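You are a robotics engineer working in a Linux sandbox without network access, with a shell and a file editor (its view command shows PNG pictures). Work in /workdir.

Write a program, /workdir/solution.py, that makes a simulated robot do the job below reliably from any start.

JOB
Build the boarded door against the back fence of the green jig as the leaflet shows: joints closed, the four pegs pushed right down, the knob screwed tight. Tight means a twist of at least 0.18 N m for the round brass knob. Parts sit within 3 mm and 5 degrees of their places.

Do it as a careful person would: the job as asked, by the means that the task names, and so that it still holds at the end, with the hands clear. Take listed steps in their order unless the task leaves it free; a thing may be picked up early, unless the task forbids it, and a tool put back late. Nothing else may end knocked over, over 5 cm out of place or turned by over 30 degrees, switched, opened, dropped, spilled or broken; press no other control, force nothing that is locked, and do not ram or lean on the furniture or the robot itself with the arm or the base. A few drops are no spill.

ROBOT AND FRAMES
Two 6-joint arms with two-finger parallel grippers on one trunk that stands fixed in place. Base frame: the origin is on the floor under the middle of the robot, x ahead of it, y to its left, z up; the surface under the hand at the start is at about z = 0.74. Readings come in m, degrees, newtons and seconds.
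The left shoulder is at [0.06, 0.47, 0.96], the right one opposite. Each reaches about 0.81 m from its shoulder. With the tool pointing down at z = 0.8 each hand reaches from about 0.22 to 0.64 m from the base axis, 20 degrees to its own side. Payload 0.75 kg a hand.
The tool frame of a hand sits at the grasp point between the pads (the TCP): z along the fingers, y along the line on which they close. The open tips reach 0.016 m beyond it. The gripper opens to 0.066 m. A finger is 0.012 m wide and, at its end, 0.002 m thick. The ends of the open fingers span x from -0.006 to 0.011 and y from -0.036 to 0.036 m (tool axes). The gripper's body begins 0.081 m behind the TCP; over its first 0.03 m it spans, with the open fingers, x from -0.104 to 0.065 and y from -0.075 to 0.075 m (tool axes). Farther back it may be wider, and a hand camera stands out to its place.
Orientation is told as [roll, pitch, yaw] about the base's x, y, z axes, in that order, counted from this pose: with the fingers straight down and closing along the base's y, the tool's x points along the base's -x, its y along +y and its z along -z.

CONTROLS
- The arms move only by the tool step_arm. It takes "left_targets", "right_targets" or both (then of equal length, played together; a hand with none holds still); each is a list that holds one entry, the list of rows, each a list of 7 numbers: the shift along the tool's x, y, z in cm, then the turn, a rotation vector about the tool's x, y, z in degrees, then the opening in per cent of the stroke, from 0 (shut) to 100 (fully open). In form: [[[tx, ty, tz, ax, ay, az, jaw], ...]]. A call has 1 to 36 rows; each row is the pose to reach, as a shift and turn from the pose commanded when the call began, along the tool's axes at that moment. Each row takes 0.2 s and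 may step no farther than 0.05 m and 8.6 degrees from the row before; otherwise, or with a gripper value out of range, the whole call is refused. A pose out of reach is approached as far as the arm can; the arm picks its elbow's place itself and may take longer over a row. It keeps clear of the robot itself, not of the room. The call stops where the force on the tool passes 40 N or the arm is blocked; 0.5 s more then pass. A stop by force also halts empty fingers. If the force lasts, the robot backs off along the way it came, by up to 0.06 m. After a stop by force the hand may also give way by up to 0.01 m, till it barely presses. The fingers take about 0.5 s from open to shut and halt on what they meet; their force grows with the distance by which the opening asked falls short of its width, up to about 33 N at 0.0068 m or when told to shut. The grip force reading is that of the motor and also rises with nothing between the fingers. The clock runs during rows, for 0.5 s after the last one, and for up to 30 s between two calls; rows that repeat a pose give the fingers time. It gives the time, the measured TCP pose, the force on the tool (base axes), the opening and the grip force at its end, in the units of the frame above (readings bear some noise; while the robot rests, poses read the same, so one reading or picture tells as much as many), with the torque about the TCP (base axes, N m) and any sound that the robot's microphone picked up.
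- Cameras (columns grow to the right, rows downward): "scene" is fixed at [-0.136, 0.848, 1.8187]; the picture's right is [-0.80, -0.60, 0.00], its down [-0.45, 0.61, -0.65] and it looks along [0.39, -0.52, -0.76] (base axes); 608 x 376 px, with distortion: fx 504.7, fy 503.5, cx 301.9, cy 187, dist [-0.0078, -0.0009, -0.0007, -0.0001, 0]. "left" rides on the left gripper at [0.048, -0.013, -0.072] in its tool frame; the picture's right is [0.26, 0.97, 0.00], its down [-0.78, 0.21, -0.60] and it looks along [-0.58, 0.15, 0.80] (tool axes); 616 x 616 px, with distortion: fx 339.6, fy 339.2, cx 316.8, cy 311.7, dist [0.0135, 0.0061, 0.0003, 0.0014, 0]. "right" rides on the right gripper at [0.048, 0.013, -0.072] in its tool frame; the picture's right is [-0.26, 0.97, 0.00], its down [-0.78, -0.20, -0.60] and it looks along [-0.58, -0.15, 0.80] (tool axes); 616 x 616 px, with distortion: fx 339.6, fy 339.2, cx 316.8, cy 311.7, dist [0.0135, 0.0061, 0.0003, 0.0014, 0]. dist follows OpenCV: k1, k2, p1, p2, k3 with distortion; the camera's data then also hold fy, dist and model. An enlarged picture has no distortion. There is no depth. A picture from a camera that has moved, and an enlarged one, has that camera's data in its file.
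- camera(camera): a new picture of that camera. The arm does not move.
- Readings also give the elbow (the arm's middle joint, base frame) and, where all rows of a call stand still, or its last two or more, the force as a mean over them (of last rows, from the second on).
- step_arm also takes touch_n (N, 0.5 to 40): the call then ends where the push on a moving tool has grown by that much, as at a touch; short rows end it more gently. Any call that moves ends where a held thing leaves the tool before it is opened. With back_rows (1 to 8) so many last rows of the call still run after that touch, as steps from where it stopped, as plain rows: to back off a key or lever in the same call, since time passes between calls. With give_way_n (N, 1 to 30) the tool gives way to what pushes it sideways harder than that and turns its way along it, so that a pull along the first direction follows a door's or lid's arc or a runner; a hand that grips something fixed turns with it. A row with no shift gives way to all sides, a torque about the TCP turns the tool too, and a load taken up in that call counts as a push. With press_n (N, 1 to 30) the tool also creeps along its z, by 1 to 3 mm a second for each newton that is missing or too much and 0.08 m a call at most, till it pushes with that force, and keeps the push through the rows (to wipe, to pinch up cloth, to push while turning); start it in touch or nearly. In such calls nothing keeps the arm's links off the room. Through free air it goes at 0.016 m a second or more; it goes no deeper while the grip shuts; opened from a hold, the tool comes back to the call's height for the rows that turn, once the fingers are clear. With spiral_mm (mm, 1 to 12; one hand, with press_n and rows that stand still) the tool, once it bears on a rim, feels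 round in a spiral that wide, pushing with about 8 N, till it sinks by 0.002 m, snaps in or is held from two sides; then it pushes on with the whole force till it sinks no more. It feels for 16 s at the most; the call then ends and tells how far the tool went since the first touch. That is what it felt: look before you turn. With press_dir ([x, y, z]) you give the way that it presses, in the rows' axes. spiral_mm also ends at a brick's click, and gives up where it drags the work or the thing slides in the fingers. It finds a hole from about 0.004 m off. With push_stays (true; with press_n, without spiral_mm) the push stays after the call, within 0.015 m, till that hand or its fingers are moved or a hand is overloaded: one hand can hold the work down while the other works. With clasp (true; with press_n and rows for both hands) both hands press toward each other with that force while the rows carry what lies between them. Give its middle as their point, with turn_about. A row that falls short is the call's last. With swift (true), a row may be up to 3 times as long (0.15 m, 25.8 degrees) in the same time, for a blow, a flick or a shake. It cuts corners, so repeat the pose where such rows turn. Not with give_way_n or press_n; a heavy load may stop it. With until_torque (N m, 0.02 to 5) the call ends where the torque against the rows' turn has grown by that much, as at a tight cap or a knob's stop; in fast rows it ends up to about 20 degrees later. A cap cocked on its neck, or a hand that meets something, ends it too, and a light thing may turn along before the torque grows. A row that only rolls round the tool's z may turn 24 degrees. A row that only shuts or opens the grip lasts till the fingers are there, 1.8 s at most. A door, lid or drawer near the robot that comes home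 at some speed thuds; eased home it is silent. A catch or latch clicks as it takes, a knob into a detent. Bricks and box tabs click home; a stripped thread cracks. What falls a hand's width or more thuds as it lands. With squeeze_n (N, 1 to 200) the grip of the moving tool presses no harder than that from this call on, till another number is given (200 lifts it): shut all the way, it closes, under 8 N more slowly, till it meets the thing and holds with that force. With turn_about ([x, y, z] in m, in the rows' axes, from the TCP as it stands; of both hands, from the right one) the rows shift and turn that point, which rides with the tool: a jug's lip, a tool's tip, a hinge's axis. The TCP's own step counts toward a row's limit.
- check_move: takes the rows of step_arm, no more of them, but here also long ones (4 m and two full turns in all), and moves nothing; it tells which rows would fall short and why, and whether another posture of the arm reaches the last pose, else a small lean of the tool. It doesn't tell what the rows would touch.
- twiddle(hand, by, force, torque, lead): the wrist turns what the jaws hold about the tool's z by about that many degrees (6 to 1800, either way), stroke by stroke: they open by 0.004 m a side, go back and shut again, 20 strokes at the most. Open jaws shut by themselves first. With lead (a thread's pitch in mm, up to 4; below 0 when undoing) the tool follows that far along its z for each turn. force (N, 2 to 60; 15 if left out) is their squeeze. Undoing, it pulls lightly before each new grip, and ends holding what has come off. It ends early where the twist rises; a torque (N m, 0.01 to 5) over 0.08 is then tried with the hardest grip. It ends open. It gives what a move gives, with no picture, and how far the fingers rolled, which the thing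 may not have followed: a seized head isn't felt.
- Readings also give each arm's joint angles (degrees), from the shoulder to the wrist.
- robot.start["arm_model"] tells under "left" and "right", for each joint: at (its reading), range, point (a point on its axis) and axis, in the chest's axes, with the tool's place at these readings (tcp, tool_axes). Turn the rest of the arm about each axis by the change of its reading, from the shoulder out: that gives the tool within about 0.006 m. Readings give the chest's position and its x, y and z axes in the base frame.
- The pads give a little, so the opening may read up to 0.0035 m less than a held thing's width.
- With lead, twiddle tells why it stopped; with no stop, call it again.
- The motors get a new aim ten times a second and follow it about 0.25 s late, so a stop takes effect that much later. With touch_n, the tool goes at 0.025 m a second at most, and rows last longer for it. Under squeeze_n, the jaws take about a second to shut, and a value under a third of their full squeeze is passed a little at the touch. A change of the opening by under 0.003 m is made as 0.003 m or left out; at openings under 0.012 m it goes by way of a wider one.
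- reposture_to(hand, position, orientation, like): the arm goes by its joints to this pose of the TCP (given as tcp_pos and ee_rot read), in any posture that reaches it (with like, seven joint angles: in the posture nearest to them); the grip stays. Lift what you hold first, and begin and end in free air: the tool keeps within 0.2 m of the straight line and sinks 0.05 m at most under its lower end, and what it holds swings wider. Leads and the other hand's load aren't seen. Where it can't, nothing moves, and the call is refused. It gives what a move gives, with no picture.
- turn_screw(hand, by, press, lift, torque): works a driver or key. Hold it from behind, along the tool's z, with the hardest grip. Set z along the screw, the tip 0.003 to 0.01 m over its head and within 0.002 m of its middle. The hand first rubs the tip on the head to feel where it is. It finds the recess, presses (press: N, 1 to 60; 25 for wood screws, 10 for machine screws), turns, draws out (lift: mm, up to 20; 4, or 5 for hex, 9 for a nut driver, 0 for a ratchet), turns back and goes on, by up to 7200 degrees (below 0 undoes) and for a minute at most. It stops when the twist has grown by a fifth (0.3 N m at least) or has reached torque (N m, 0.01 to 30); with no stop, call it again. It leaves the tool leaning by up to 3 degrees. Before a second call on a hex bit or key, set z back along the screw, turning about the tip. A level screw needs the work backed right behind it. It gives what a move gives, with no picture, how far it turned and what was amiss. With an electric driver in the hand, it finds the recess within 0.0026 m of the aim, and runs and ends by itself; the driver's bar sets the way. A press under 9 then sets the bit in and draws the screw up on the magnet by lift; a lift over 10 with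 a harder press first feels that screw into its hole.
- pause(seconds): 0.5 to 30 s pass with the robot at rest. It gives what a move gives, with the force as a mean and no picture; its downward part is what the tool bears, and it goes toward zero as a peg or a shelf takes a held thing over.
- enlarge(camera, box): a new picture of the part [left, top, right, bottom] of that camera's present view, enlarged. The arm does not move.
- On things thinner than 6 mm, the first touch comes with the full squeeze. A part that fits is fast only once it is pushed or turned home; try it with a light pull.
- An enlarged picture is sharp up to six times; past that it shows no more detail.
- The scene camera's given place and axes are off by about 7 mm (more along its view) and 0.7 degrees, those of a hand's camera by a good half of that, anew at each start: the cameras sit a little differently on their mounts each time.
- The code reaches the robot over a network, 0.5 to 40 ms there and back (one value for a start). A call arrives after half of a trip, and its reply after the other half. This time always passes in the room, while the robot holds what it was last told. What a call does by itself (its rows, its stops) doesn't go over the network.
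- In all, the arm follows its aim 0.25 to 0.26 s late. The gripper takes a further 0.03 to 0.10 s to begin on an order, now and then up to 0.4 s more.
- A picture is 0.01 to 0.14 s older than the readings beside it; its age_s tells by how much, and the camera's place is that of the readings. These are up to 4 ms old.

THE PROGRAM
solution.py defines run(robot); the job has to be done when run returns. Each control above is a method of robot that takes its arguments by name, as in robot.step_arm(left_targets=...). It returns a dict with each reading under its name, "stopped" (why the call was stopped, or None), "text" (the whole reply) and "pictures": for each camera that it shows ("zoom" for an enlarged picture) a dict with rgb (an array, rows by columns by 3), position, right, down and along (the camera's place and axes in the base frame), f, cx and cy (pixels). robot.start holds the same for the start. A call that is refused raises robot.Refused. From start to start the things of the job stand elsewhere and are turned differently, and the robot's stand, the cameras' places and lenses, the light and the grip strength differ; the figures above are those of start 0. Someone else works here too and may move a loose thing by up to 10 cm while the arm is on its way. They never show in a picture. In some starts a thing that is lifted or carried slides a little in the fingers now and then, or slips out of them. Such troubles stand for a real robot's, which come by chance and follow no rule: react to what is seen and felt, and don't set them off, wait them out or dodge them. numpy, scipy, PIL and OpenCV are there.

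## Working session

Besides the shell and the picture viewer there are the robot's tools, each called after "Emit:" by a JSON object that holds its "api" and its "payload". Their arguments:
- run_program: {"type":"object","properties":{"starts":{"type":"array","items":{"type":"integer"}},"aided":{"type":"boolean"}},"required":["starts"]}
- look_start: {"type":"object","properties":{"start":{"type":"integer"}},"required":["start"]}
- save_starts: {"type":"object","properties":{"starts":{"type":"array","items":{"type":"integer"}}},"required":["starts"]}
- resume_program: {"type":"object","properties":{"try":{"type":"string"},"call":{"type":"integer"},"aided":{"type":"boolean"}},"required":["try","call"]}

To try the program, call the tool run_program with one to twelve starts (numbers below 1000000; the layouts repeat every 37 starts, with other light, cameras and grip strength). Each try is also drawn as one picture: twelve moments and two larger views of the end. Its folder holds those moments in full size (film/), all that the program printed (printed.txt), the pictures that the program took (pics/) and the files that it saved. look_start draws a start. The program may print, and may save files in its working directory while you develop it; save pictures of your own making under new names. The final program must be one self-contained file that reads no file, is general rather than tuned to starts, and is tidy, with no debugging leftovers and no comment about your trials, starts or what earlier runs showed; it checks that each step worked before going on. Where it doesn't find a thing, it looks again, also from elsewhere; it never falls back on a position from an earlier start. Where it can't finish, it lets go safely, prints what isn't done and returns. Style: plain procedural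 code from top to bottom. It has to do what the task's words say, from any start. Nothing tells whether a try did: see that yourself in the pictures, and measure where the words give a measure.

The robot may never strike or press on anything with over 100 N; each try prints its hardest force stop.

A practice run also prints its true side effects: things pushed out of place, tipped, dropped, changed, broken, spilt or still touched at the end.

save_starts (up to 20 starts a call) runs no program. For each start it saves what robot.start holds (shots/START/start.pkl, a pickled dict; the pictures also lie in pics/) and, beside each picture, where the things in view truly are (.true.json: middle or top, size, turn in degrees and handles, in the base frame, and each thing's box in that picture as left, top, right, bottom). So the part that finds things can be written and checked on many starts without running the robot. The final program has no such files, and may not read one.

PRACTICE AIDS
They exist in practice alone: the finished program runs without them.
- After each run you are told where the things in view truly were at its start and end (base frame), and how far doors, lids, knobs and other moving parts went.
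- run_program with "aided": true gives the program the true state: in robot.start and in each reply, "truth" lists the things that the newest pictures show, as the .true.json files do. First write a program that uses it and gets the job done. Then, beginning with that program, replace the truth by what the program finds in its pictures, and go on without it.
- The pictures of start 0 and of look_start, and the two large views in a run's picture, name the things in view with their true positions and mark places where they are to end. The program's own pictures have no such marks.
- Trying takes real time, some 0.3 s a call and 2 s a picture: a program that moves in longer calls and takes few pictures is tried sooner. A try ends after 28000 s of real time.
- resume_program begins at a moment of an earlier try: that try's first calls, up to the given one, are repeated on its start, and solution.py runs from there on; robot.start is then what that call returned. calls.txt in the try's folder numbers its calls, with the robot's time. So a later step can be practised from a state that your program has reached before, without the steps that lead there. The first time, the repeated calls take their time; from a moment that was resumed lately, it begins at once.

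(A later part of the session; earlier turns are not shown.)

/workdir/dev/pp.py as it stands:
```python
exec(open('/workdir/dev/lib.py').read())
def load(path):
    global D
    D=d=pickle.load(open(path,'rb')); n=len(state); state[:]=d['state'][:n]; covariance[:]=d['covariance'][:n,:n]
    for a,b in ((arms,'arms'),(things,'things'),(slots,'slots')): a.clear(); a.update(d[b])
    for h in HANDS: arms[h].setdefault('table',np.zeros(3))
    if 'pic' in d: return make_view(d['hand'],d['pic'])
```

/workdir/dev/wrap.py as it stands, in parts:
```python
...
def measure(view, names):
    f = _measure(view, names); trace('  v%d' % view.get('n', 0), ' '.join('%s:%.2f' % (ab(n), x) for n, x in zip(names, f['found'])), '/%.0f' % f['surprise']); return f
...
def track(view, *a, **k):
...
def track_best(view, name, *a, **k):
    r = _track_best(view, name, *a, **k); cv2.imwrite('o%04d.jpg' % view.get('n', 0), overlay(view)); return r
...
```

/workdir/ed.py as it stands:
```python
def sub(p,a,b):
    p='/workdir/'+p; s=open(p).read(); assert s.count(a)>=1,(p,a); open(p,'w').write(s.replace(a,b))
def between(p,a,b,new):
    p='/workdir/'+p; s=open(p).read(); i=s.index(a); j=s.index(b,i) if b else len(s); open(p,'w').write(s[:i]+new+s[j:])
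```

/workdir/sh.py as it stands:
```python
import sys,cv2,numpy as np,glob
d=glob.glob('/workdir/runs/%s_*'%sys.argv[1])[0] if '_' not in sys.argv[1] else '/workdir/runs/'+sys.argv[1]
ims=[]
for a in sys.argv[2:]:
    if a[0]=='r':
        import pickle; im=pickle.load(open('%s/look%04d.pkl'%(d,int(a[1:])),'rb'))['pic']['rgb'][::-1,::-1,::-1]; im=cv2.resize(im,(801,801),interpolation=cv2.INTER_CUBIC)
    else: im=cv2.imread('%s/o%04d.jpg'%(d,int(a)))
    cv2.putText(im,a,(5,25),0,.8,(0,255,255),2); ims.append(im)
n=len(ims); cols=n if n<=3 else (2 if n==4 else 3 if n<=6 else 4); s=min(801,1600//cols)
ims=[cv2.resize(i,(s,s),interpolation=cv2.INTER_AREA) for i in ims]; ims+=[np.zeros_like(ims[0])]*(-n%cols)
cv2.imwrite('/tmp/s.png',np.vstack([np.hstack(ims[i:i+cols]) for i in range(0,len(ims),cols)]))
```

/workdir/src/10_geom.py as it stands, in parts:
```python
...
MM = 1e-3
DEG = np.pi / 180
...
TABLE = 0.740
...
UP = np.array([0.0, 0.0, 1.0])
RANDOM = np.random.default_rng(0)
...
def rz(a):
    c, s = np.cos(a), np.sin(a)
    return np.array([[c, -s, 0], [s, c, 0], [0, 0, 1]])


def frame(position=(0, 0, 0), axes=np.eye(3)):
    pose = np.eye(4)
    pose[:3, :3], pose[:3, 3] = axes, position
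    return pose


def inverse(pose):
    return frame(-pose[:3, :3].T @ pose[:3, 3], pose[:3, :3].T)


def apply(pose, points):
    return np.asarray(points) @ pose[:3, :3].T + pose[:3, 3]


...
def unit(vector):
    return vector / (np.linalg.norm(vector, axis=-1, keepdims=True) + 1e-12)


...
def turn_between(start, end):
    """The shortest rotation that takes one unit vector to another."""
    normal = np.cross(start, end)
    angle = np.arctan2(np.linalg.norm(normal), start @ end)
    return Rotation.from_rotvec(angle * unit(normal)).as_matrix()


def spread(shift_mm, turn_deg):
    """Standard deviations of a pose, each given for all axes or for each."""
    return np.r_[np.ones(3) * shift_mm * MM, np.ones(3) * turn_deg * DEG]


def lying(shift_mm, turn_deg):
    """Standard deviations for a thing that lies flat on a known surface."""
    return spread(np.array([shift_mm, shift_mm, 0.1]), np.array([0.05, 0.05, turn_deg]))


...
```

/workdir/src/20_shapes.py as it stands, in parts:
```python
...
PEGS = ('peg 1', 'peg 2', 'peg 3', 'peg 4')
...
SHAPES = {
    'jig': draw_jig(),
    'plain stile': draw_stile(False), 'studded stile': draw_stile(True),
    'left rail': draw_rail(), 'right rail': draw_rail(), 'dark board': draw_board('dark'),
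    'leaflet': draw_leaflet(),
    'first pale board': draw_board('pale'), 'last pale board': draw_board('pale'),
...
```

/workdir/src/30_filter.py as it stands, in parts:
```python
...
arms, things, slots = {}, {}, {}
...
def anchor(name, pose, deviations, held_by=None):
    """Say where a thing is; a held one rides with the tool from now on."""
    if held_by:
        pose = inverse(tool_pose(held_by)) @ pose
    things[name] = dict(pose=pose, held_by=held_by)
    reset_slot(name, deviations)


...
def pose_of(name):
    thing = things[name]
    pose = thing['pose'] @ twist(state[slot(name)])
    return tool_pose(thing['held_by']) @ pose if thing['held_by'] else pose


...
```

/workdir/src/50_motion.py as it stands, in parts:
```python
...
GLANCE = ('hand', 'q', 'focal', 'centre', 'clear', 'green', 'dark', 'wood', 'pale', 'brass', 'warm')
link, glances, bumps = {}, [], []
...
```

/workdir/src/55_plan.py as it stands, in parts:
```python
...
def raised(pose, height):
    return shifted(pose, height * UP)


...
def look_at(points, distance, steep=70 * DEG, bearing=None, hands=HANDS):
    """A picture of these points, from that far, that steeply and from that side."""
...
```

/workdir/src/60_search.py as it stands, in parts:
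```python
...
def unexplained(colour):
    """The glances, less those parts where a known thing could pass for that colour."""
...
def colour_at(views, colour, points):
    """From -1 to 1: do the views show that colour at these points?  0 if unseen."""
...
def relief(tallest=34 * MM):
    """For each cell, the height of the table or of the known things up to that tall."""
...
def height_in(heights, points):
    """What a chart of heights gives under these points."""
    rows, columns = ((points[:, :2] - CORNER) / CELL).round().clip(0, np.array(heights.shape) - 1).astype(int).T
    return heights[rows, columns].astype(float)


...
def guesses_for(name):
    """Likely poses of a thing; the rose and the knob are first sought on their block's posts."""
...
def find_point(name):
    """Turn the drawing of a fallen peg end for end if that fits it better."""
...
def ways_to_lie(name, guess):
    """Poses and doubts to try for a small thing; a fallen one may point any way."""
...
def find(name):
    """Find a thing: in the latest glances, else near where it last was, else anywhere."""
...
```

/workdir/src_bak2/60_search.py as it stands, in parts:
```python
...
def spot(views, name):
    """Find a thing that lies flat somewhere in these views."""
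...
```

```bash
cd /workdir; grep " k:" runs/031_start16/trace.txt | head -40 | cut -c1-150; ls runs/031_start16 | grep look | head -30 | tr '\n' ' '
```

```text
c830 t1608   v830 k:0.54 /12
c830 t1608   v830 k:0.36 /12
c830 t1608   v830 k:0.40 /5
c830 t1608   v830 k:0.53 /13
c830 t1608   v830 k:0.48 /12
c830 t1608   v830 k:0.47 /31
c830 t1608   v830 k:0.41 /15
c830 t1608   v830 k:0.88 /27
c833 t1621   v833 k:0.60 /36
c836 t1628   v836 k:0.59 /15
c839 t1639   v839 k:0.48 /35
c843 t1654   v843 k:0.30 /24
c846 t1665   v846 k:0.30 /23
c849 t1673   v849 k:0.30 /26
c863 t1709   v863 k:0.38 /1
c867 t1724   v867 k:0.49 /7
c871 t1736   v871 k:0.50 /6
c874 t1746   v874 k:0.23 /2
c877 t1755   v877 k:0.07 /0
c880 t1761   v880 k:0.11 /1
c907 t1830   v907 k:0.43 /3
c910 t1839   v910 k:0.35 /0
c912 t1844   v912 k:0.35 /3
c914 t1848   v914 k:0.38 /5
look0815.pkl look0819.pkl look0822.pkl look0826.pkl look0830.pkl look0833.pkl look0836.pkl look0839.pkl look0843.pkl look0846.pkl look0849.pkl look0851.pkl look0855.pkl look0857.pkl look0861.pkl look0863.pkl look0867.pkl look0871.pkl look0874.pkl look0877.pkl look0880.pkl look0883.pkl look0885.pkl look0889.pkl look0892.pkl look0896.pkl look0899.pkl look0902.pkl look0905.pkl look0907.pkl 
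```

```bash
cd /workdir && python3 sh.py 031_start16 826 830 833 836 839 843
```

```text
(no output)
```

View /tmp/s.png

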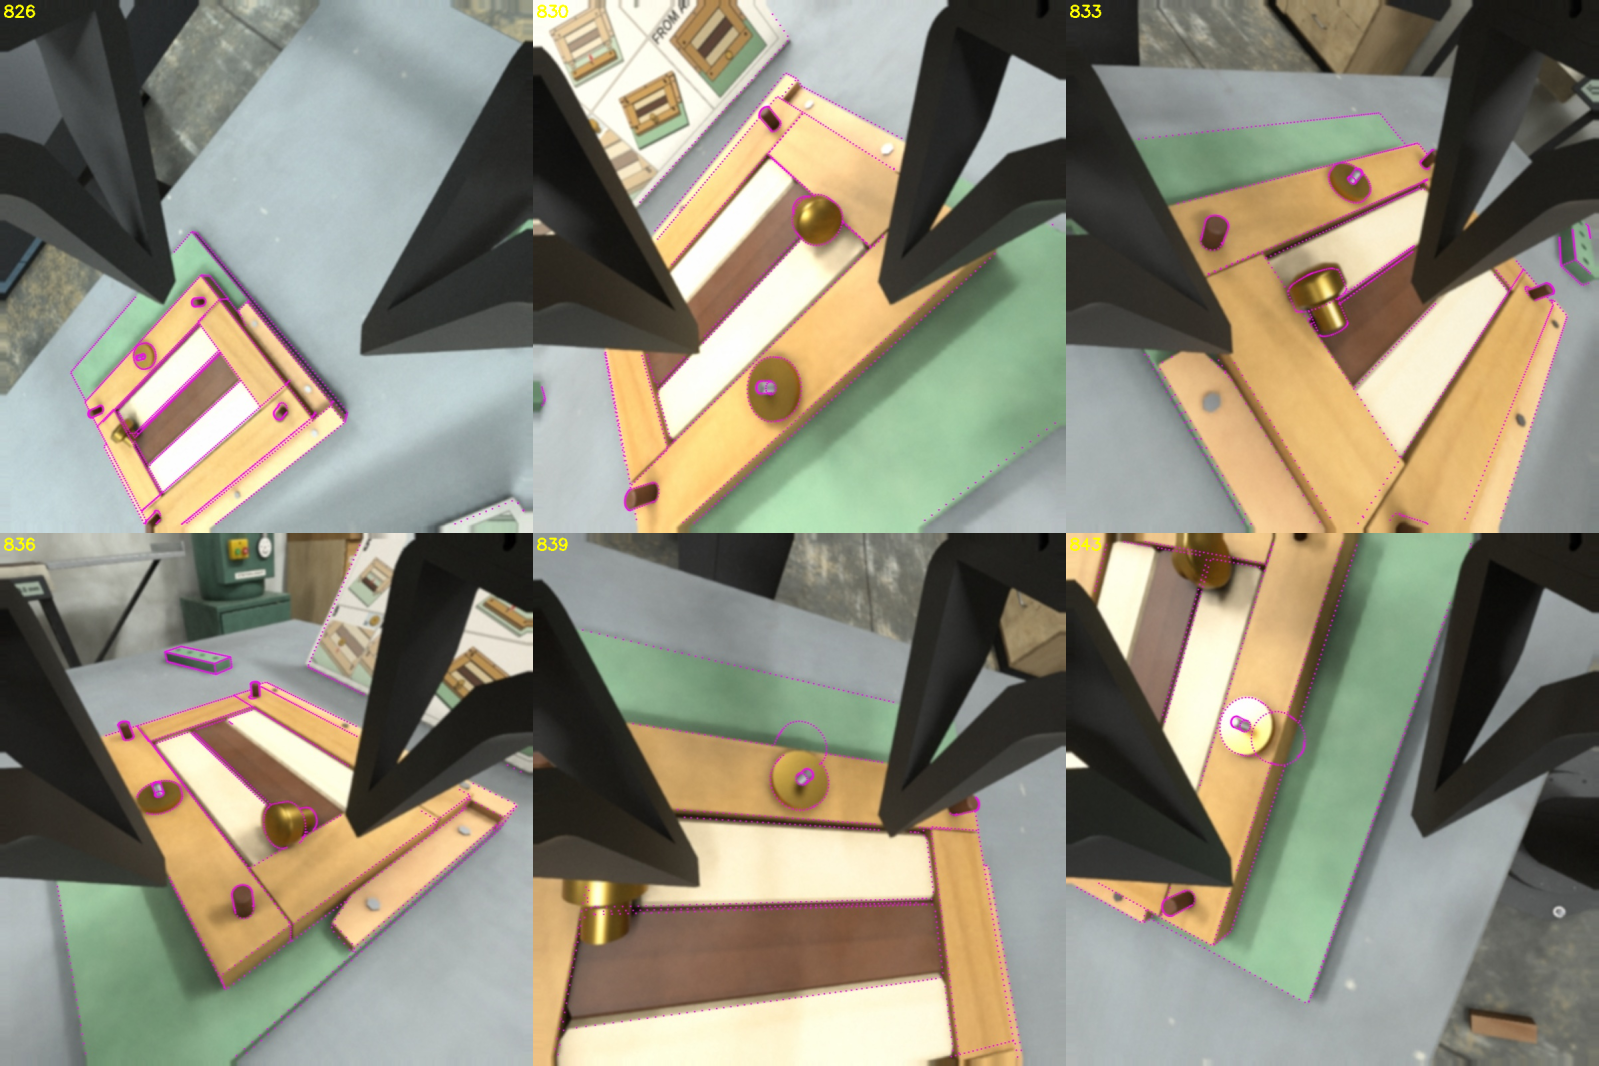

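```bash
cd /workdir && export OMP_NUM_THREADS=1 && cat > /tmp/e.py <<'EOF'
exec(open('/workdir/ed.py').read())
between('src/60_search.py','def upright_or_fallen(','def small_guesses','''# Points on a peg or the knob and points beside it: across it and along it, in millimetres.
PROBES = {
    'peg': ([(0, z) for z in (4.3, 9.4, 14.4, 19.4, 24.5, 29, 33)], [(12, 25), (-12, 25), (0, 45), (0, -9)]),
    'knob': ([(0, 3), (0, 12), (0, 20), (0, 27), (5, 4), (-5, 4), (11, 22), (-11, 22)],
             [(13, 4), (-13, 4), (13, 11), (-13, 11), (19, 22), (-19, 22), (0, 37), (0, -7)]),
}


def upright_or_fallen(name, spot):
    """The merit and pose at which the glances best show a peg or the knob near a spot."""
    (width, _, length), colour = SHAPES[name]['size'], SHAPES[name]['colour']
    count = 5000
    tilt = np.where(RANDOM.random(count) < 0.25, 0, RANDOM.uniform(25, 110, count).clip(0, 90)) * DEG
    bearing = RANDOM.uniform(0, 2 * np.pi, count)
    axes = np.c_[np.sin(tilt) * np.cos(bearing), np.sin(tilt) * np.sin(bearing), np.cos(tilt)]
    across = np.c_[-np.sin(bearing), np.cos(bearing), np.zeros(count)]
    feet = spot[:2] + RANDOM.normal(0, 2.5 * MM, (count, 2))
    feet -= axes[:, :2] * RANDOM.uniform(0, length, (count, 1))
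    ground = height_in(relief(), feet)
    sunk = (name in PEGS) & (np.abs(ground - TABLE - 18 * MM) < MM) & (tilt == 0)
    lift = 5 * np.sin(tilt) if name in PEGS else np.maximum(8 * np.sin(tilt), 14 * np.sin(tilt) - 17 * np.cos(tilt))
    feet = np.c_[feet, ground + (lift - 12 * sunk) * MM]
    on, beside = (feet[:, None] + MM * np.array(probes) @ np.stack([across, axes], 1)
                  for probes in PROBES[name.split()[0]])
    seen, around = colour_at(unexplained(colour), colour, on), colour_at(glances, colour, beside)
    seen[sunk, :2] = seen[sunk, 2:4]
    merit = seen.mean(1) - 0.1 * around[:, -2:].sum(1) + 0.1 * (tilt == 0)
    merit -= 0.3 * around[:, :2].max(1) if name in PEGS else 0.5 * around[:, :-2].mean(1)
    best = np.argsort(-merit)[:8]
    best = best[axes[best] @ axes[best[0]] > 0.95]
    return merit[best[0]], frame(feet[best].mean(0), turn_between(UP, unit(axes[best].mean(0))))


''')
between('src/60_search.py','def ways_to_lie(','def find(name)','''def ways_to_lie(name, guess):
    """Poses and doubts to try for a small thing; a fallen knob may point another way."""
    if guess[2, 2] > 0.99:
        return [(guess, lying(3, 0))] + [(raised(guess, 3 * MM), spread(3, 10))] * (name == 'rose')
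    middle = frame(apply(guess, SHAPES[name]['size'] * UP / 2))
    return [(middle @ frame(axes=rz(turn * DEG)) @ inverse(middle) @ guess, spread(3, np.array([10, 10, 0])))
            for turn in ([0] if name in PEGS else [0, 180, 40, -40])]


def confirm_small(name, guess):
    """Look at a guess from several sides: do two views in a row show the thing there?"""
    middle, hit = apply(guess, SHAPES[name]['size'] * UP / 2), False
    for count in range(5):
        view = look_at(middle + 20 * MM * np.r_[np.eye(3), -np.eye(3)], 0.15, 55 * DEG)
        track(view, [other for other in things if other != name])
        if hit and track_best(view, name, [(None, spread(0, 0)), (None, spread(1.5, 6))], 0.7):
            if name in PEGS and pose_of(name)[2, 2] < 0.95:
                find_point(name)
            return True
        things.pop(name, None)
        merit, better = (1 - 0.3 * count, guess) if name == 'rose' else upright_or_fallen(name, middle)
        anchor(name, better, lying(3, 0))
        options = ways_to_lie(name, guess) * (name == 'knob' and guess[2, 2] > 0.99) + ways_to_lie(name, better)
        hit = merit > 0.3 and track_best(view, name, options, 0.7)
        if count and not hit and merit < 0.3 + 0.25 * count:
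            break
    return False


''')
EOF
python3 /tmp/e.py; cat > dev/k1.py <<'EOF'
exec(open('/workdir/dev/pp.py').read())
def note(*a): pass
np.set_printoptions(precision=2,suppress=True,linewidth=200)
def glance_of(run,n):
    v=load('/workdir/runs/%s/look%04d.pkl'%(run,n)); things.pop('knob',None); track(v,list(things)); return v
G=[]
for n in (815,819,822,826):
    v=glance_of('031_start16',n); G.append({k:v[k] for k in GLANCE})
glances[:]=G; t=time.time()
gs=guesses_for('knob'); print(time.time()-t)
for g in gs: print(g[:3,3]/MM,g[:3,2], upright_or_fallen('knob',apply(g,[0,0,.015]))[0])
middle=apply(gs[0],[0,0,.015]); prev=None
for n in (830,833,836):
    v=glance_of('031_start16',n); glances.append({k:v[k] for k in GLANCE})
    if prev is not None:
        anchor('knob',prev,spread(1,3)); print('  again',track_best(v,'knob',[(None, spread(0, 0)), (None, spread(1.5, 6))],.7), pose_of('knob')[:3,3]/MM,pose_of('knob')[:3,2]); del things['knob']
    m,g=upright_or_fallen('knob',middle); anchor('knob',g,lying(3,0))
    ok=track_best(v,'knob',ways_to_lie('knob',g),.7); prev=pose_of('knob'); print(n,m,g[:3,3]/MM,g[:3,2],ok,prev[:3,3]/MM,prev[:3,2],measure(v,['knob'])['found'])
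cv2.imwrite('/tmp/s.png',np.hstack([g['brass'][::-1,::-1] for g in glances[-4:]])[::2,::2])
print([t for t in D['seen'] if 'round' in t['name']])
EOF
python3 dev/k1.py
```

```text
0.73702073097229
[531.68 -47.95 777.09] [-0.92 -0.23  0.32] 1.4039275875613306
[665.32 176.71 740.  ] [0. 0. 1.] 0.8
[440.06  32.91 751.78] [0. 0. 1.] 0.7095444933967308
[ 618.05 -183.76  754.  ] [-0.18 -0.98  0.  ] 0.4166666666666667
830 1.2988867510636974 [530.5  -50.34 777.44] [-0.95  0.01  0.3 ] False [530.5  -50.34 777.44] [-0.95  0.01  0.3 ] [0.42]
  again True [532.68 -50.33 774.86] [-0.93 -0.02  0.37]
833 1.4998723023254446 [533.29 -50.53 777.56] [-0.96 -0.04  0.27] True [532.64 -50.17 774.61] [-0.93 -0.02  0.37] [0.77]
  again False [532.64 -50.17 774.61] [-0.93 -0.02  0.37]
836 1.484882578268843 [532.38 -51.4  780.17] [-0.99  0.04  0.12] False [532.38 -51.4  780.17] [-0.99  0.04  0.12] [0.34]
[{'name': 'round brass knob', 'centre': [0.52, -0.055, 0.78], 'size': [0.028, 0.028, 0.03], 'yaw': -46.0, 'tilt': 69, 'foot_top_z': [0.758, 0.803]}]
```

View /tmp/s.png

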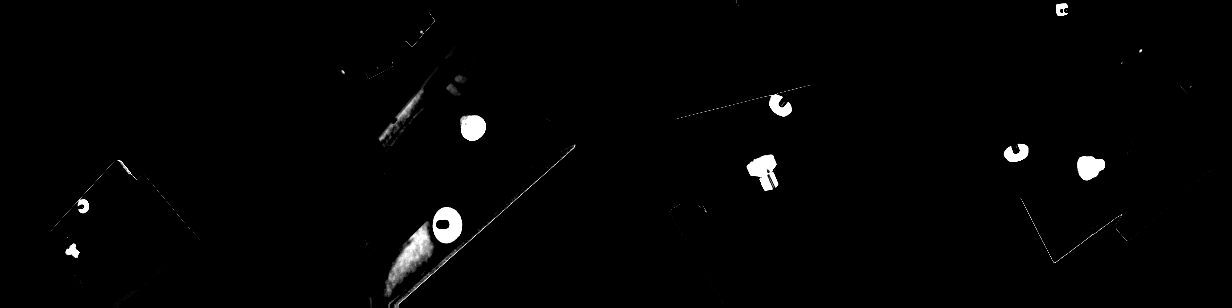

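```bash
cd /workdir; ls; wc -l src/*.py; cat dev/k1.py; cat mk
```

```text
__pycache__
dev
ed.py
mk
pics
runs
sh.py
shots
solution.py
src
src_bak1
src_bak2
src_bak3
src_bak4
src_bak5
start0
   140 src/10_geom.py
   168 src/20_shapes.py
   118 src/30_filter.py
   337 src/40_vision.py
   168 src/50_motion.py
   181 src/55_plan.py
   339 src/60_search.py
    59 src/65_survey.py
   381 src/70_bars.py
   320 src/80_round.py
    94 src/90_job.py
  2305 total
exec(open('/workdir/dev/pp.py').read())
def note(*a): pass
np.set_printoptions(precision=2,suppress=True,linewidth=200)
def glance_of(run,n):
    v=load('/workdir/runs/%s/look%04d.pkl'%(run,n)); things.pop('knob',None); track(v,list(things)); return v
G=[]
for n in (815,819,822,826):
    v=glance_of('031_start16',n); G.append({k:v[k] for k in GLANCE})
glances[:]=G; t=time.time()
gs=guesses_for('knob'); print(time.time()-t)
for g in gs: print(g[:3,3]/MM,g[:3,2], upright_or_fallen('knob',apply(g,[0,0,.015]))[0])
middle=apply(gs[0],[0,0,.015]); prev=None
for n in (830,833,836):
    v=glance_of('031_start16',n); glances.append({k:v[k] for k in GLANCE})
    if prev is not None:
        anchor('knob',prev,spread(1,3)); print('  again',track_best(v,'knob',[(None, spread(0, 0)), (None, spread(1.5, 6))],.7), pose_of('knob')[:3,3]/MM,pose_of('knob')[:3,2]); del things['knob']
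    m,g=upright_or_fallen('knob',middle); anchor('knob',g,lying(3,0))
    ok=track_best(v,'knob',ways_to_lie('knob',g),.7); prev=pose_of('knob'); print(n,m,g[:3,3]/MM,g[:3,2],ok,prev[:3,3]/MM,prev[:3,2],measure(v,['knob'])['found'])
cv2.imwrite('/tmp/s.png',np.hstack([g['brass'][::-1,::-1] for g in glances[-4:]])[::2,::2])
print([t for t in D['seen'] if 'round' in t['name']])
#!/bin/sh
cd /workdir; cat src/*.py dev/wrap.py dev/$1.py > solution.py; python3 -m py_compile solution.py
```

```bash
cd /workdir; cat src/10_geom.py src/20_shapes.py src/30_filter.py
```

```text
"""Builds the boarded door in the green jig.

Everything is seen with the two hand cameras.  Edge models of the things are
fitted to the pictures, and one Kalman filter holds the poses of the things
together with the errors of the arms.  Lengths are in metres and angles in
radians, except in the drawings of the parts, which are in millimetres.
"""
import cv2
import numpy as np
from scipy.spatial.transform import Rotation

MM = 1e-3
DEG = np.pi / 180
HANDS = ('left', 'right')
SIDE = {'left': 1, 'right': -1}
TABLE = 0.740
PLATE = TABLE + 12 * MM
UP = np.array([0.0, 0.0, 1.0])
RANDOM = np.random.default_rng(0)


class Trouble(Exception):
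    """A step that could not be done."""


# ---------------------------------------------------------------- geometry

def rx(a):
    c, s = np.cos(a), np.sin(a)
    return np.array([[1, 0, 0], [0, c, -s], [0, s, c]])


def ry(a):
    c, s = np.cos(a), np.sin(a)
    return np.array([[c, 0, s], [0, 1, 0], [-s, 0, c]])


def rz(a):
    c, s = np.cos(a), np.sin(a)
    return np.array([[c, -s, 0], [s, c, 0], [0, 0, 1]])


def frame(position=(0, 0, 0), axes=np.eye(3)):
    pose = np.eye(4)
    pose[:3, :3], pose[:3, 3] = axes, position
    return pose


def inverse(pose):
    return frame(-pose[:3, :3].T @ pose[:3, 3], pose[:3, :3].T)


def apply(pose, points):
    return np.asarray(points) @ pose[:3, :3].T + pose[:3, 3]


def shifted(pose, shift):
    return frame(pose[:3, 3] + shift, pose[:3, :3])


def twist(step):
    """The pose given by a shift and a rotation vector."""
    return frame(step[:3], Rotation.from_rotvec(step[3:]).as_matrix())


def untwist(pose):
    return np.r_[pose[:3, 3], Rotation.from_matrix(pose[:3, :3]).as_rotvec()]


def unit(vector):
    return vector / (np.linalg.norm(vector, axis=-1, keepdims=True) + 1e-12)


def wrap(angle):
    return (angle + np.pi) % (2 * np.pi) - np.pi


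def heading(pose):
    return np.arctan2(pose[1, 0], pose[0, 0])


def turn_between(start, end):
    """The shortest rotation that takes one unit vector to another."""
    normal = np.cross(start, end)
    angle = np.arctan2(np.linalg.norm(normal), start @ end)
    return Rotation.from_rotvec(angle * unit(normal)).as_matrix()


def spread(shift_mm, turn_deg):
    """Standard deviations of a pose, each given for all axes or for each."""
    return np.r_[np.ones(3) * shift_mm * MM, np.ones(3) * turn_deg * DEG]


def lying(shift_mm, turn_deg):
    """Standard deviations for a thing that lies flat on a known surface."""
    return spread(np.array([shift_mm, shift_mm, 0.1]), np.array([0.05, 0.05, turn_deg]))


# -------------------------------------------------------------- kinematics

SHOULDER = {hand: np.array([0.06, 0.47 * SIDE[hand], 0.96]) for hand in HANDS}
ELBOW = np.array([0.05955, 0, 0.3])
UPPER_ARM, FOREARM, WRIST = np.linalg.norm(ELBOW), 0.3, 0.1997
ELBOW_BEND = np.arctan2(ELBOW[0], ELBOW[2])
JOINT_LOW = np.array([-150, -90, 30, -100, 12, -170]) * DEG
JOINT_HIGH = np.array([150, 67, 165, 100, 122, 170]) * DEG
STROKE = 66 * MM
DOWN = np.diag([-1.0, 1.0, -1.0])


def forward(hand, q):
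    axes = rz(q[0]) @ ry(q[1])
    point = SHOULDER[hand] + axes @ ELBOW
    axes = axes @ ry(q[2])
    point = point + FOREARM * axes[:, 2]
    axes = axes @ rz(q[3]) @ ry(q[4]) @ rz(q[5])
    return frame(point + WRIST * axes[:, 2], axes)


def joints(hand, pose):
    """Joint angles for a pose; the arm is straight for one out of reach."""
    wrist = pose[:3, 3] - WRIST * pose[:3, 2] - SHOULDER[hand]
    reach = np.linalg.norm(wrist)
    squares = UPPER_ARM ** 2 - FOREARM ** 2 + reach ** 2
    lift = np.arccos(min(1, squares / (2 * UPPER_ARM * reach)))
    fold = np.arcsin(min(1, UPPER_ARM * np.sin(lift) / FOREARM))
    q0 = np.arctan2(wrist[1], wrist[0])
    q1 = np.arctan2(np.hypot(*wrist[:2]), wrist[2]) - lift - ELBOW_BEND
    q2 = lift + fold + ELBOW_BEND
    rest = (rz(q0) @ ry(q1 + q2)).T @ pose[:3, :3]
    return np.array([q0, q1, q2, np.arctan2(rest[1, 2], rest[0, 2]),
                     np.arccos(np.clip(rest[2, 2], -1, 1)),
                     np.arctan2(rest[2, 1], -rest[2, 0])])


def read_pose(reply, hand):
    turn = Rotation.from_euler('xyz', reply[hand + '_ee_rot'], degrees=True)
    return frame(reply[hand + '_tcp_pos'], turn.as_matrix() @ DOWN)


# --------------------------------------------------- drawings of the things
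# A part has its origin under its middle and its length along x.  Mortises and
# grooves are on its +y side.

def rect(x0, x1, y0, y1):
    return [(x0, y0), (x1, y0), (x1, y1), (x0, y1)]


def circle(x, y, radius, count=16):
    turns = np.arange(count) * 2 * np.pi / count
    return [(x + radius * np.cos(a), y + radius * np.sin(a)) for a in turns]


def prism(outline, bottom, top, colour=None):
    """A convex solid: the normals and offsets of its faces, and its corners."""
    corners = np.array(outline, float)
    sides = np.roll(corners, -1, 0) - corners
    normals = unit(np.c_[sides[:, 1], -sides[:, 0], np.zeros(len(sides))])
    normals *= np.sign(normals[0, :2] @ (corners[0] - corners.mean(0)))
    offsets = np.r_[(normals[:, :2] * corners).sum(1), top, -bottom]
    return dict(normals=np.r_[normals, [UP, -UP]], offsets=offsets * MM, colour=colour,
                corners=np.array([(*corner, z) for z in (top, bottom) for corner in corners]) * MM)


def path(outline, z):
    return [((*a, z), (*b, z)) for a, b in zip(outline, outline[1:])]


def loop(outline, z):
    return path(outline + outline[:1], z)


def posts(outline, bottom, top):
    return [((*corner, bottom), (*corner, top)) for corner in outline]


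def block(outline, bottom, top):
    return (loop(outline, bottom) + loop(outline, top)
            + posts(outline, bottom, top))


def lathe(profile):
    """Points on a convex turned body, given as (radius, height) pairs."""
    return MM * np.array([(*point, z) for radius, z in profile
                          for point in circle(0, 0, radius, 48)])


def along_lines(lines, pitch):
    """Evenly spaced points on straight lines, and the lines' directions."""
    points, ways = [np.zeros((0, 3))], [np.zeros((0, 3))]
    for start, end in np.array(lines, float):
        count = max(1, round(np.linalg.norm(end - start) / pitch))
        shares = (np.arange(count)[:, None] + 0.5) / count
        points.append(start + shares * (end - start))
        ways.append(np.tile(unit(end - start), (count, 1)))
    return np.vstack(points) * MM, np.vstack(ways)


def drawing(colour, size, solids, lines, turned=(), pitch=3):
    points, ways = along_lines(lines, pitch)
    return dict(colour=colour, size=np.array(size) * MM, solids=solids,
                points=points, ways=ways, turned=list(turned))


def draw_stile(studded):
    body = rect(-130, 130, -20, 20)
    lines = block(body, 0, 20)
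    for x in (-110, 110):
        lines += loop(circle(x, 5, 4.9), 20)
        mouth = [(a, 20, z) for a, z in rect(x - 13, x + 13, 5.5, 14.5)]
        lines += list(zip(mouth, mouth[1:] + mouth[:1]))
    stud = [lathe([(3, 20), (3, 34), (2, 35)])] if studded else []
    return drawing('wood', (260, 40, 20), [prism(body, 0, 20)], lines, stud)


def draw_rail():
    body = rect(-60, 60, -20, 20)
    solids = [prism(body, 0, 20)]
    lines = loop(body, 0) + loop(body, 20) + posts(body[:2], 0, 20)
    lines += path(body[2:], 6.3) + path(body[2:], 13.7)
    for end in (-1, 1):
        tenon = [(end * x, y) for x, y in ((60, -12), (87, -12), (90, -9),
                                           (90, 9), (87, 12), (60, 12))]
        solids.append(prism(tenon, 6.7, 13.3))
        lines += loop(tenon, 13.3) + path(tenon, 6.7)
        lines += loop(circle(end * 75, 0, 5), 13.3)
    return drawing('wood', (180, 40, 20), solids, lines)


def draw_board(colour):
    body = [(-89.4, -17.5), (-87, -20), (87, -20), (89.4, -17.5)]
    body += [(-x, -y) for x, y in body]
    top = rect(-89.4, 89.4, -17.7, 17.7)
    lines = loop(body, 0) + path(body[1:3], 13.8) + path(body[5:7], 13.8)
    lines += path(top[1:3], 16) + path([top[3], top[0]], 16)
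    for end in (-1, 1):
        lines += path([(end * 89.4, -20), (end * 96.2, -20)], 11.3)
        lines += path([(end * 89.4, 20), (end * 96.2, 20)], 11.3)
        for z in (7, 13):
            lines += path([(end * 96.2, -17), (end * 96.2, 17)], z)
    solids = [prism(body, 0, 13.8), prism(top, 0, 16), prism(rect(-96.2, 96.2, -17, 17), 7, 13),
              prism(rect(-96.2, 96.2, -20, 20), 8.7, 11.3)]
    return drawing(colour, (192, 40, 16), solids, lines)


def draw_jig():
    """The origin is on the plate, at the middle of the back fence's face."""
    plate, back = rect(-265, 19.5, -152, 152), rect(0, 19.5, -152, 152)
    solids = [prism(plate, -12, 0), prism(back, 0, 14.6, 'fence')]
    lines = block(plate, -12, 0) + loop(back, 14.6) + posts(back, 0, 14.6)
    lines += path([(0, -131), (0, 131)], 0)
    for side in (-1, 1):
        fence = [(x, side * y) for x, y in ((0, 130.8), (-120, 130.8), (-140.3, 136.2),
                                            (-140.3, 151.5), (0, 151.5))]
        solids.append(prism(fence, 0, 7.7, 'fence'))
        lines += path(fence, 7.7) + path(fence[:4], 0) + posts(fence[2:4], 0, 7.7)
    return drawing('green', (285, 304, 15), solids, lines, pitch=4)


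def draw_stand(length, width, posts_at=()):
    body = rect(-length / 2, length / 2, -width / 2, width / 2)
    solids = [prism(body, 0, 18)] + [prism(circle(x, 0, 7.5), 18, 25.8, 'wood') for x in posts_at]
    return drawing('green', (length, width, 18), solids, block(body, 0, 18))


def draw_leaflet():
    """A sheet that leans back by 27 degrees; the origin is under its lower edge."""
    wedge = prism(rect(0, 193, -210, 210), 0, 265)
    wedge['normals'] = np.r_[wedge['normals'], [(-0.891, 0, 0.454)]]
    wedge['offsets'] = np.r_[wedge['offsets'], 0]
    wedge['corners'][:4, 0] = 135 * MM
    lines = path([(190, -210), (0, -210), (0, 210), (190, 210)], 0)
    lines += [((0, y, 0), (135, y, 265)) for y in (-210, 210)]
    return drawing('warm', (193, 420, 265), [wedge], lines, pitch=6)


# The corners of a finger at its tip and 40 mm behind it, in the tool's axes.
FINGER_TIP = MM * np.array([(-1.34, 0.17, 16), (8.29, 0.17, 16),
                            (8.29, 1.97, 16), (-1.34, 1.97, 16)])
FINGER_ROOT = MM * np.array([(-15.3, 3.94, -24), (17.5, 4.32, -24),
                             (16.59, 18.84, -24), (-15.3, 12, -24)])


def finger(opening, side, share):
    """The section of a finger at that share of the way from tip to root."""
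    corners = FINGER_TIP + share * (FINGER_ROOT - FINGER_TIP)
    return (corners + [0, 0.49 * opening, 0]) * [1, side, 1]


PEGS = ('peg 1', 'peg 2', 'peg 3', 'peg 4')
PEG = drawing('dark', (10, 10, 36), [prism(circle(0, 0, 4.6, 8), 4, 35)], [],
              [lathe([(3.3, 0), (5, 4.6), (5, 35.2), (4.2, 36)])])
ROSE = drawing('brass', (32, 32, 5), [prism(circle(0, 0, 15.7), 0, 5)], loop(circle(0, 0, 3.3), 5),
               [lathe([(16, 0), (16, 5)])], pitch=1.5)
KNOB = drawing('brass', (28, 28, 30),
               [prism(circle(0, 0, 7.7), 0, 17), prism(circle(0, 0, 13.7), 17, 26.7)], [],
               [lathe([(8, 0), (8, 17)]), lathe([(14, 17), (14, 26.7), (12, 28.3), (8, 29.2), (3, 30.2)])])
SHAPES = {
    'jig': draw_jig(),
    'plain stile': draw_stile(False), 'studded stile': draw_stile(True),
    'left rail': draw_rail(), 'right rail': draw_rail(), 'dark board': draw_board('dark'),
    'leaflet': draw_leaflet(),
    'first pale board': draw_board('pale'), 'last pale board': draw_board('pale'),
    'peg block': draw_stand(136, 40), 'knob block': draw_stand(116, 48, (-30, 30)),
    'knob': KNOB, 'rose': ROSE, **{name: PEG for name in PEGS},
}


# -------------------------------------------------------- the Kalman filter
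# The state comes in slots of six numbers.  An arm has four: the offsets of its
# joints, of its base and of its camera, and a flex that changes as it moves.
# A thing has one: its offset from the pose at which it was last anchored.

SLOTS = 8 + len(SHAPES)
FLEX = spread(0.8, 0.22)
state = np.zeros(6 * SLOTS)
covariance = np.zeros((6 * SLOTS, 6 * SLOTS))
arms, things, slots = {}, {}, {}


def slot(key):
    first = 6 * slots.setdefault(key, len(slots))
    return slice(first, first + 6)


def reset_slot(key, deviations):
    part = slot(key)
    state[part] = covariance[part] = covariance[:, part] = 0
    covariance[part, part] = np.diag(deviations ** 2)


def loosen(key, deviations):
    covariance[slot(key), slot(key)] += np.diag(deviations ** 2)


def start_arm(hand, reply):
    seen = reply['pictures'][hand]
    u, _, v = np.linalg.svd(np.c_[seen['right'], seen['down'], seen['along']])
    tool = read_pose(reply, hand)
    arms[hand] = dict(q=joints(hand, tool), flexed_at=joints(hand, tool),
                      mount=inverse(tool) @ frame(seen['position'], u @ v),
                      opening=reply[hand + '_opening'], jaw=STROKE, table=np.zeros(3))
    reset_slot((hand, 'joints'), np.array([1.3, 1, 1.4, 3, 2.2, 2.6]) * DEG)
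    reset_slot((hand, 'base'), spread(np.array([6, 3, 3]), 0.1))
    reset_slot((hand, 'camera'), spread(4, 0.4))
    reset_slot((hand, 'flex'), FLEX)


def let_flex(hand):
    """Forget as much of the flex as the arm's travel since then warrants."""
    arm, part = arms[hand], slot((hand, 'flex'))
    travel = np.linalg.norm((arm['q'] - arm['flexed_at']) * [1, 1, 1, .5, .5, .3])
    keep = np.exp(-travel / (50 * DEG))
    arm['flexed_at'] = arm['q']
    state[part] *= keep
    covariance[part] *= keep
    covariance[:, part] *= keep
    loosen((hand, 'flex'), FLEX * np.sqrt(1 - keep ** 2))


def tool_pose(hand, q=None):
    """Where the tool truly is when the joints read q."""
    q = arms[hand]['q'] if q is None else q
    return (twist(state[slot((hand, 'base'))])
            @ forward(hand, q + state[slot((hand, 'joints'))])
            @ twist(state[slot((hand, 'flex'))]))


def readings_for(hand, pose):
    """What the joints read when the tool truly is at this pose."""
    bare = (inverse(twist(state[slot((hand, 'base'))])) @ pose
            @ inverse(twist(state[slot((hand, 'flex'))])))
    return joints(hand, bare) - state[slot((hand, 'joints'))]


def mount(hand):
    return arms[hand]['mount'] @ twist(state[slot((hand, 'camera'))])


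def camera_of(view):
    return tool_pose(view['hand'], view['q']) @ mount(view['hand'])


def anchor(name, pose, deviations, held_by=None):
    """Say where a thing is; a held one rides with the tool from now on."""
    if held_by:
        pose = inverse(tool_pose(held_by)) @ pose
    things[name] = dict(pose=pose, held_by=held_by)
    reset_slot(name, deviations)


def fasten(name, pose, deviations, base):
    """Say where a thing is on another one, whose error it shares."""
    anchor(name, pose, deviations)
    offset, part, other = inverse(pose_of(base)) @ pose, slot(name), slot(base)
    carried = linearise(lambda: pose_of(base) @ offset, [base])[:, other]
    covariance[part] += carried @ covariance[other]
    covariance[:, part] += covariance[:, other] @ carried.T


def pose_of(name):
    thing = things[name]
    pose = thing['pose'] @ twist(state[slot(name)])
    return tool_pose(thing['held_by']) @ pose if thing['held_by'] else pose


def linearise(function, keys):
    """The Jacobian of a pose that depends on these slots of the state."""
    pose, jacobian = function(), np.zeros((6, len(state)))
    for key in keys:
        for i in range(slot(key).start, slot(key).stop):
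            state[i] += 1e-6
            jacobian[:, i] = untwist(inverse(pose) @ function()) / 1e-6
            state[i] -= 1e-6
    return jacobian


def absorb(jacobian, information, pull):
    """Update the filter with a measured pose, given in information form."""
    shared = covariance @ jacobian.T
    gain = shared @ np.linalg.inv(np.eye(len(pull)) + information @ jacobian @ shared)
    state[:] += gain @ pull
    covariance[:] -= gain @ information @ shared.T
    covariance[:] = (covariance + covariance.T) / 2
```

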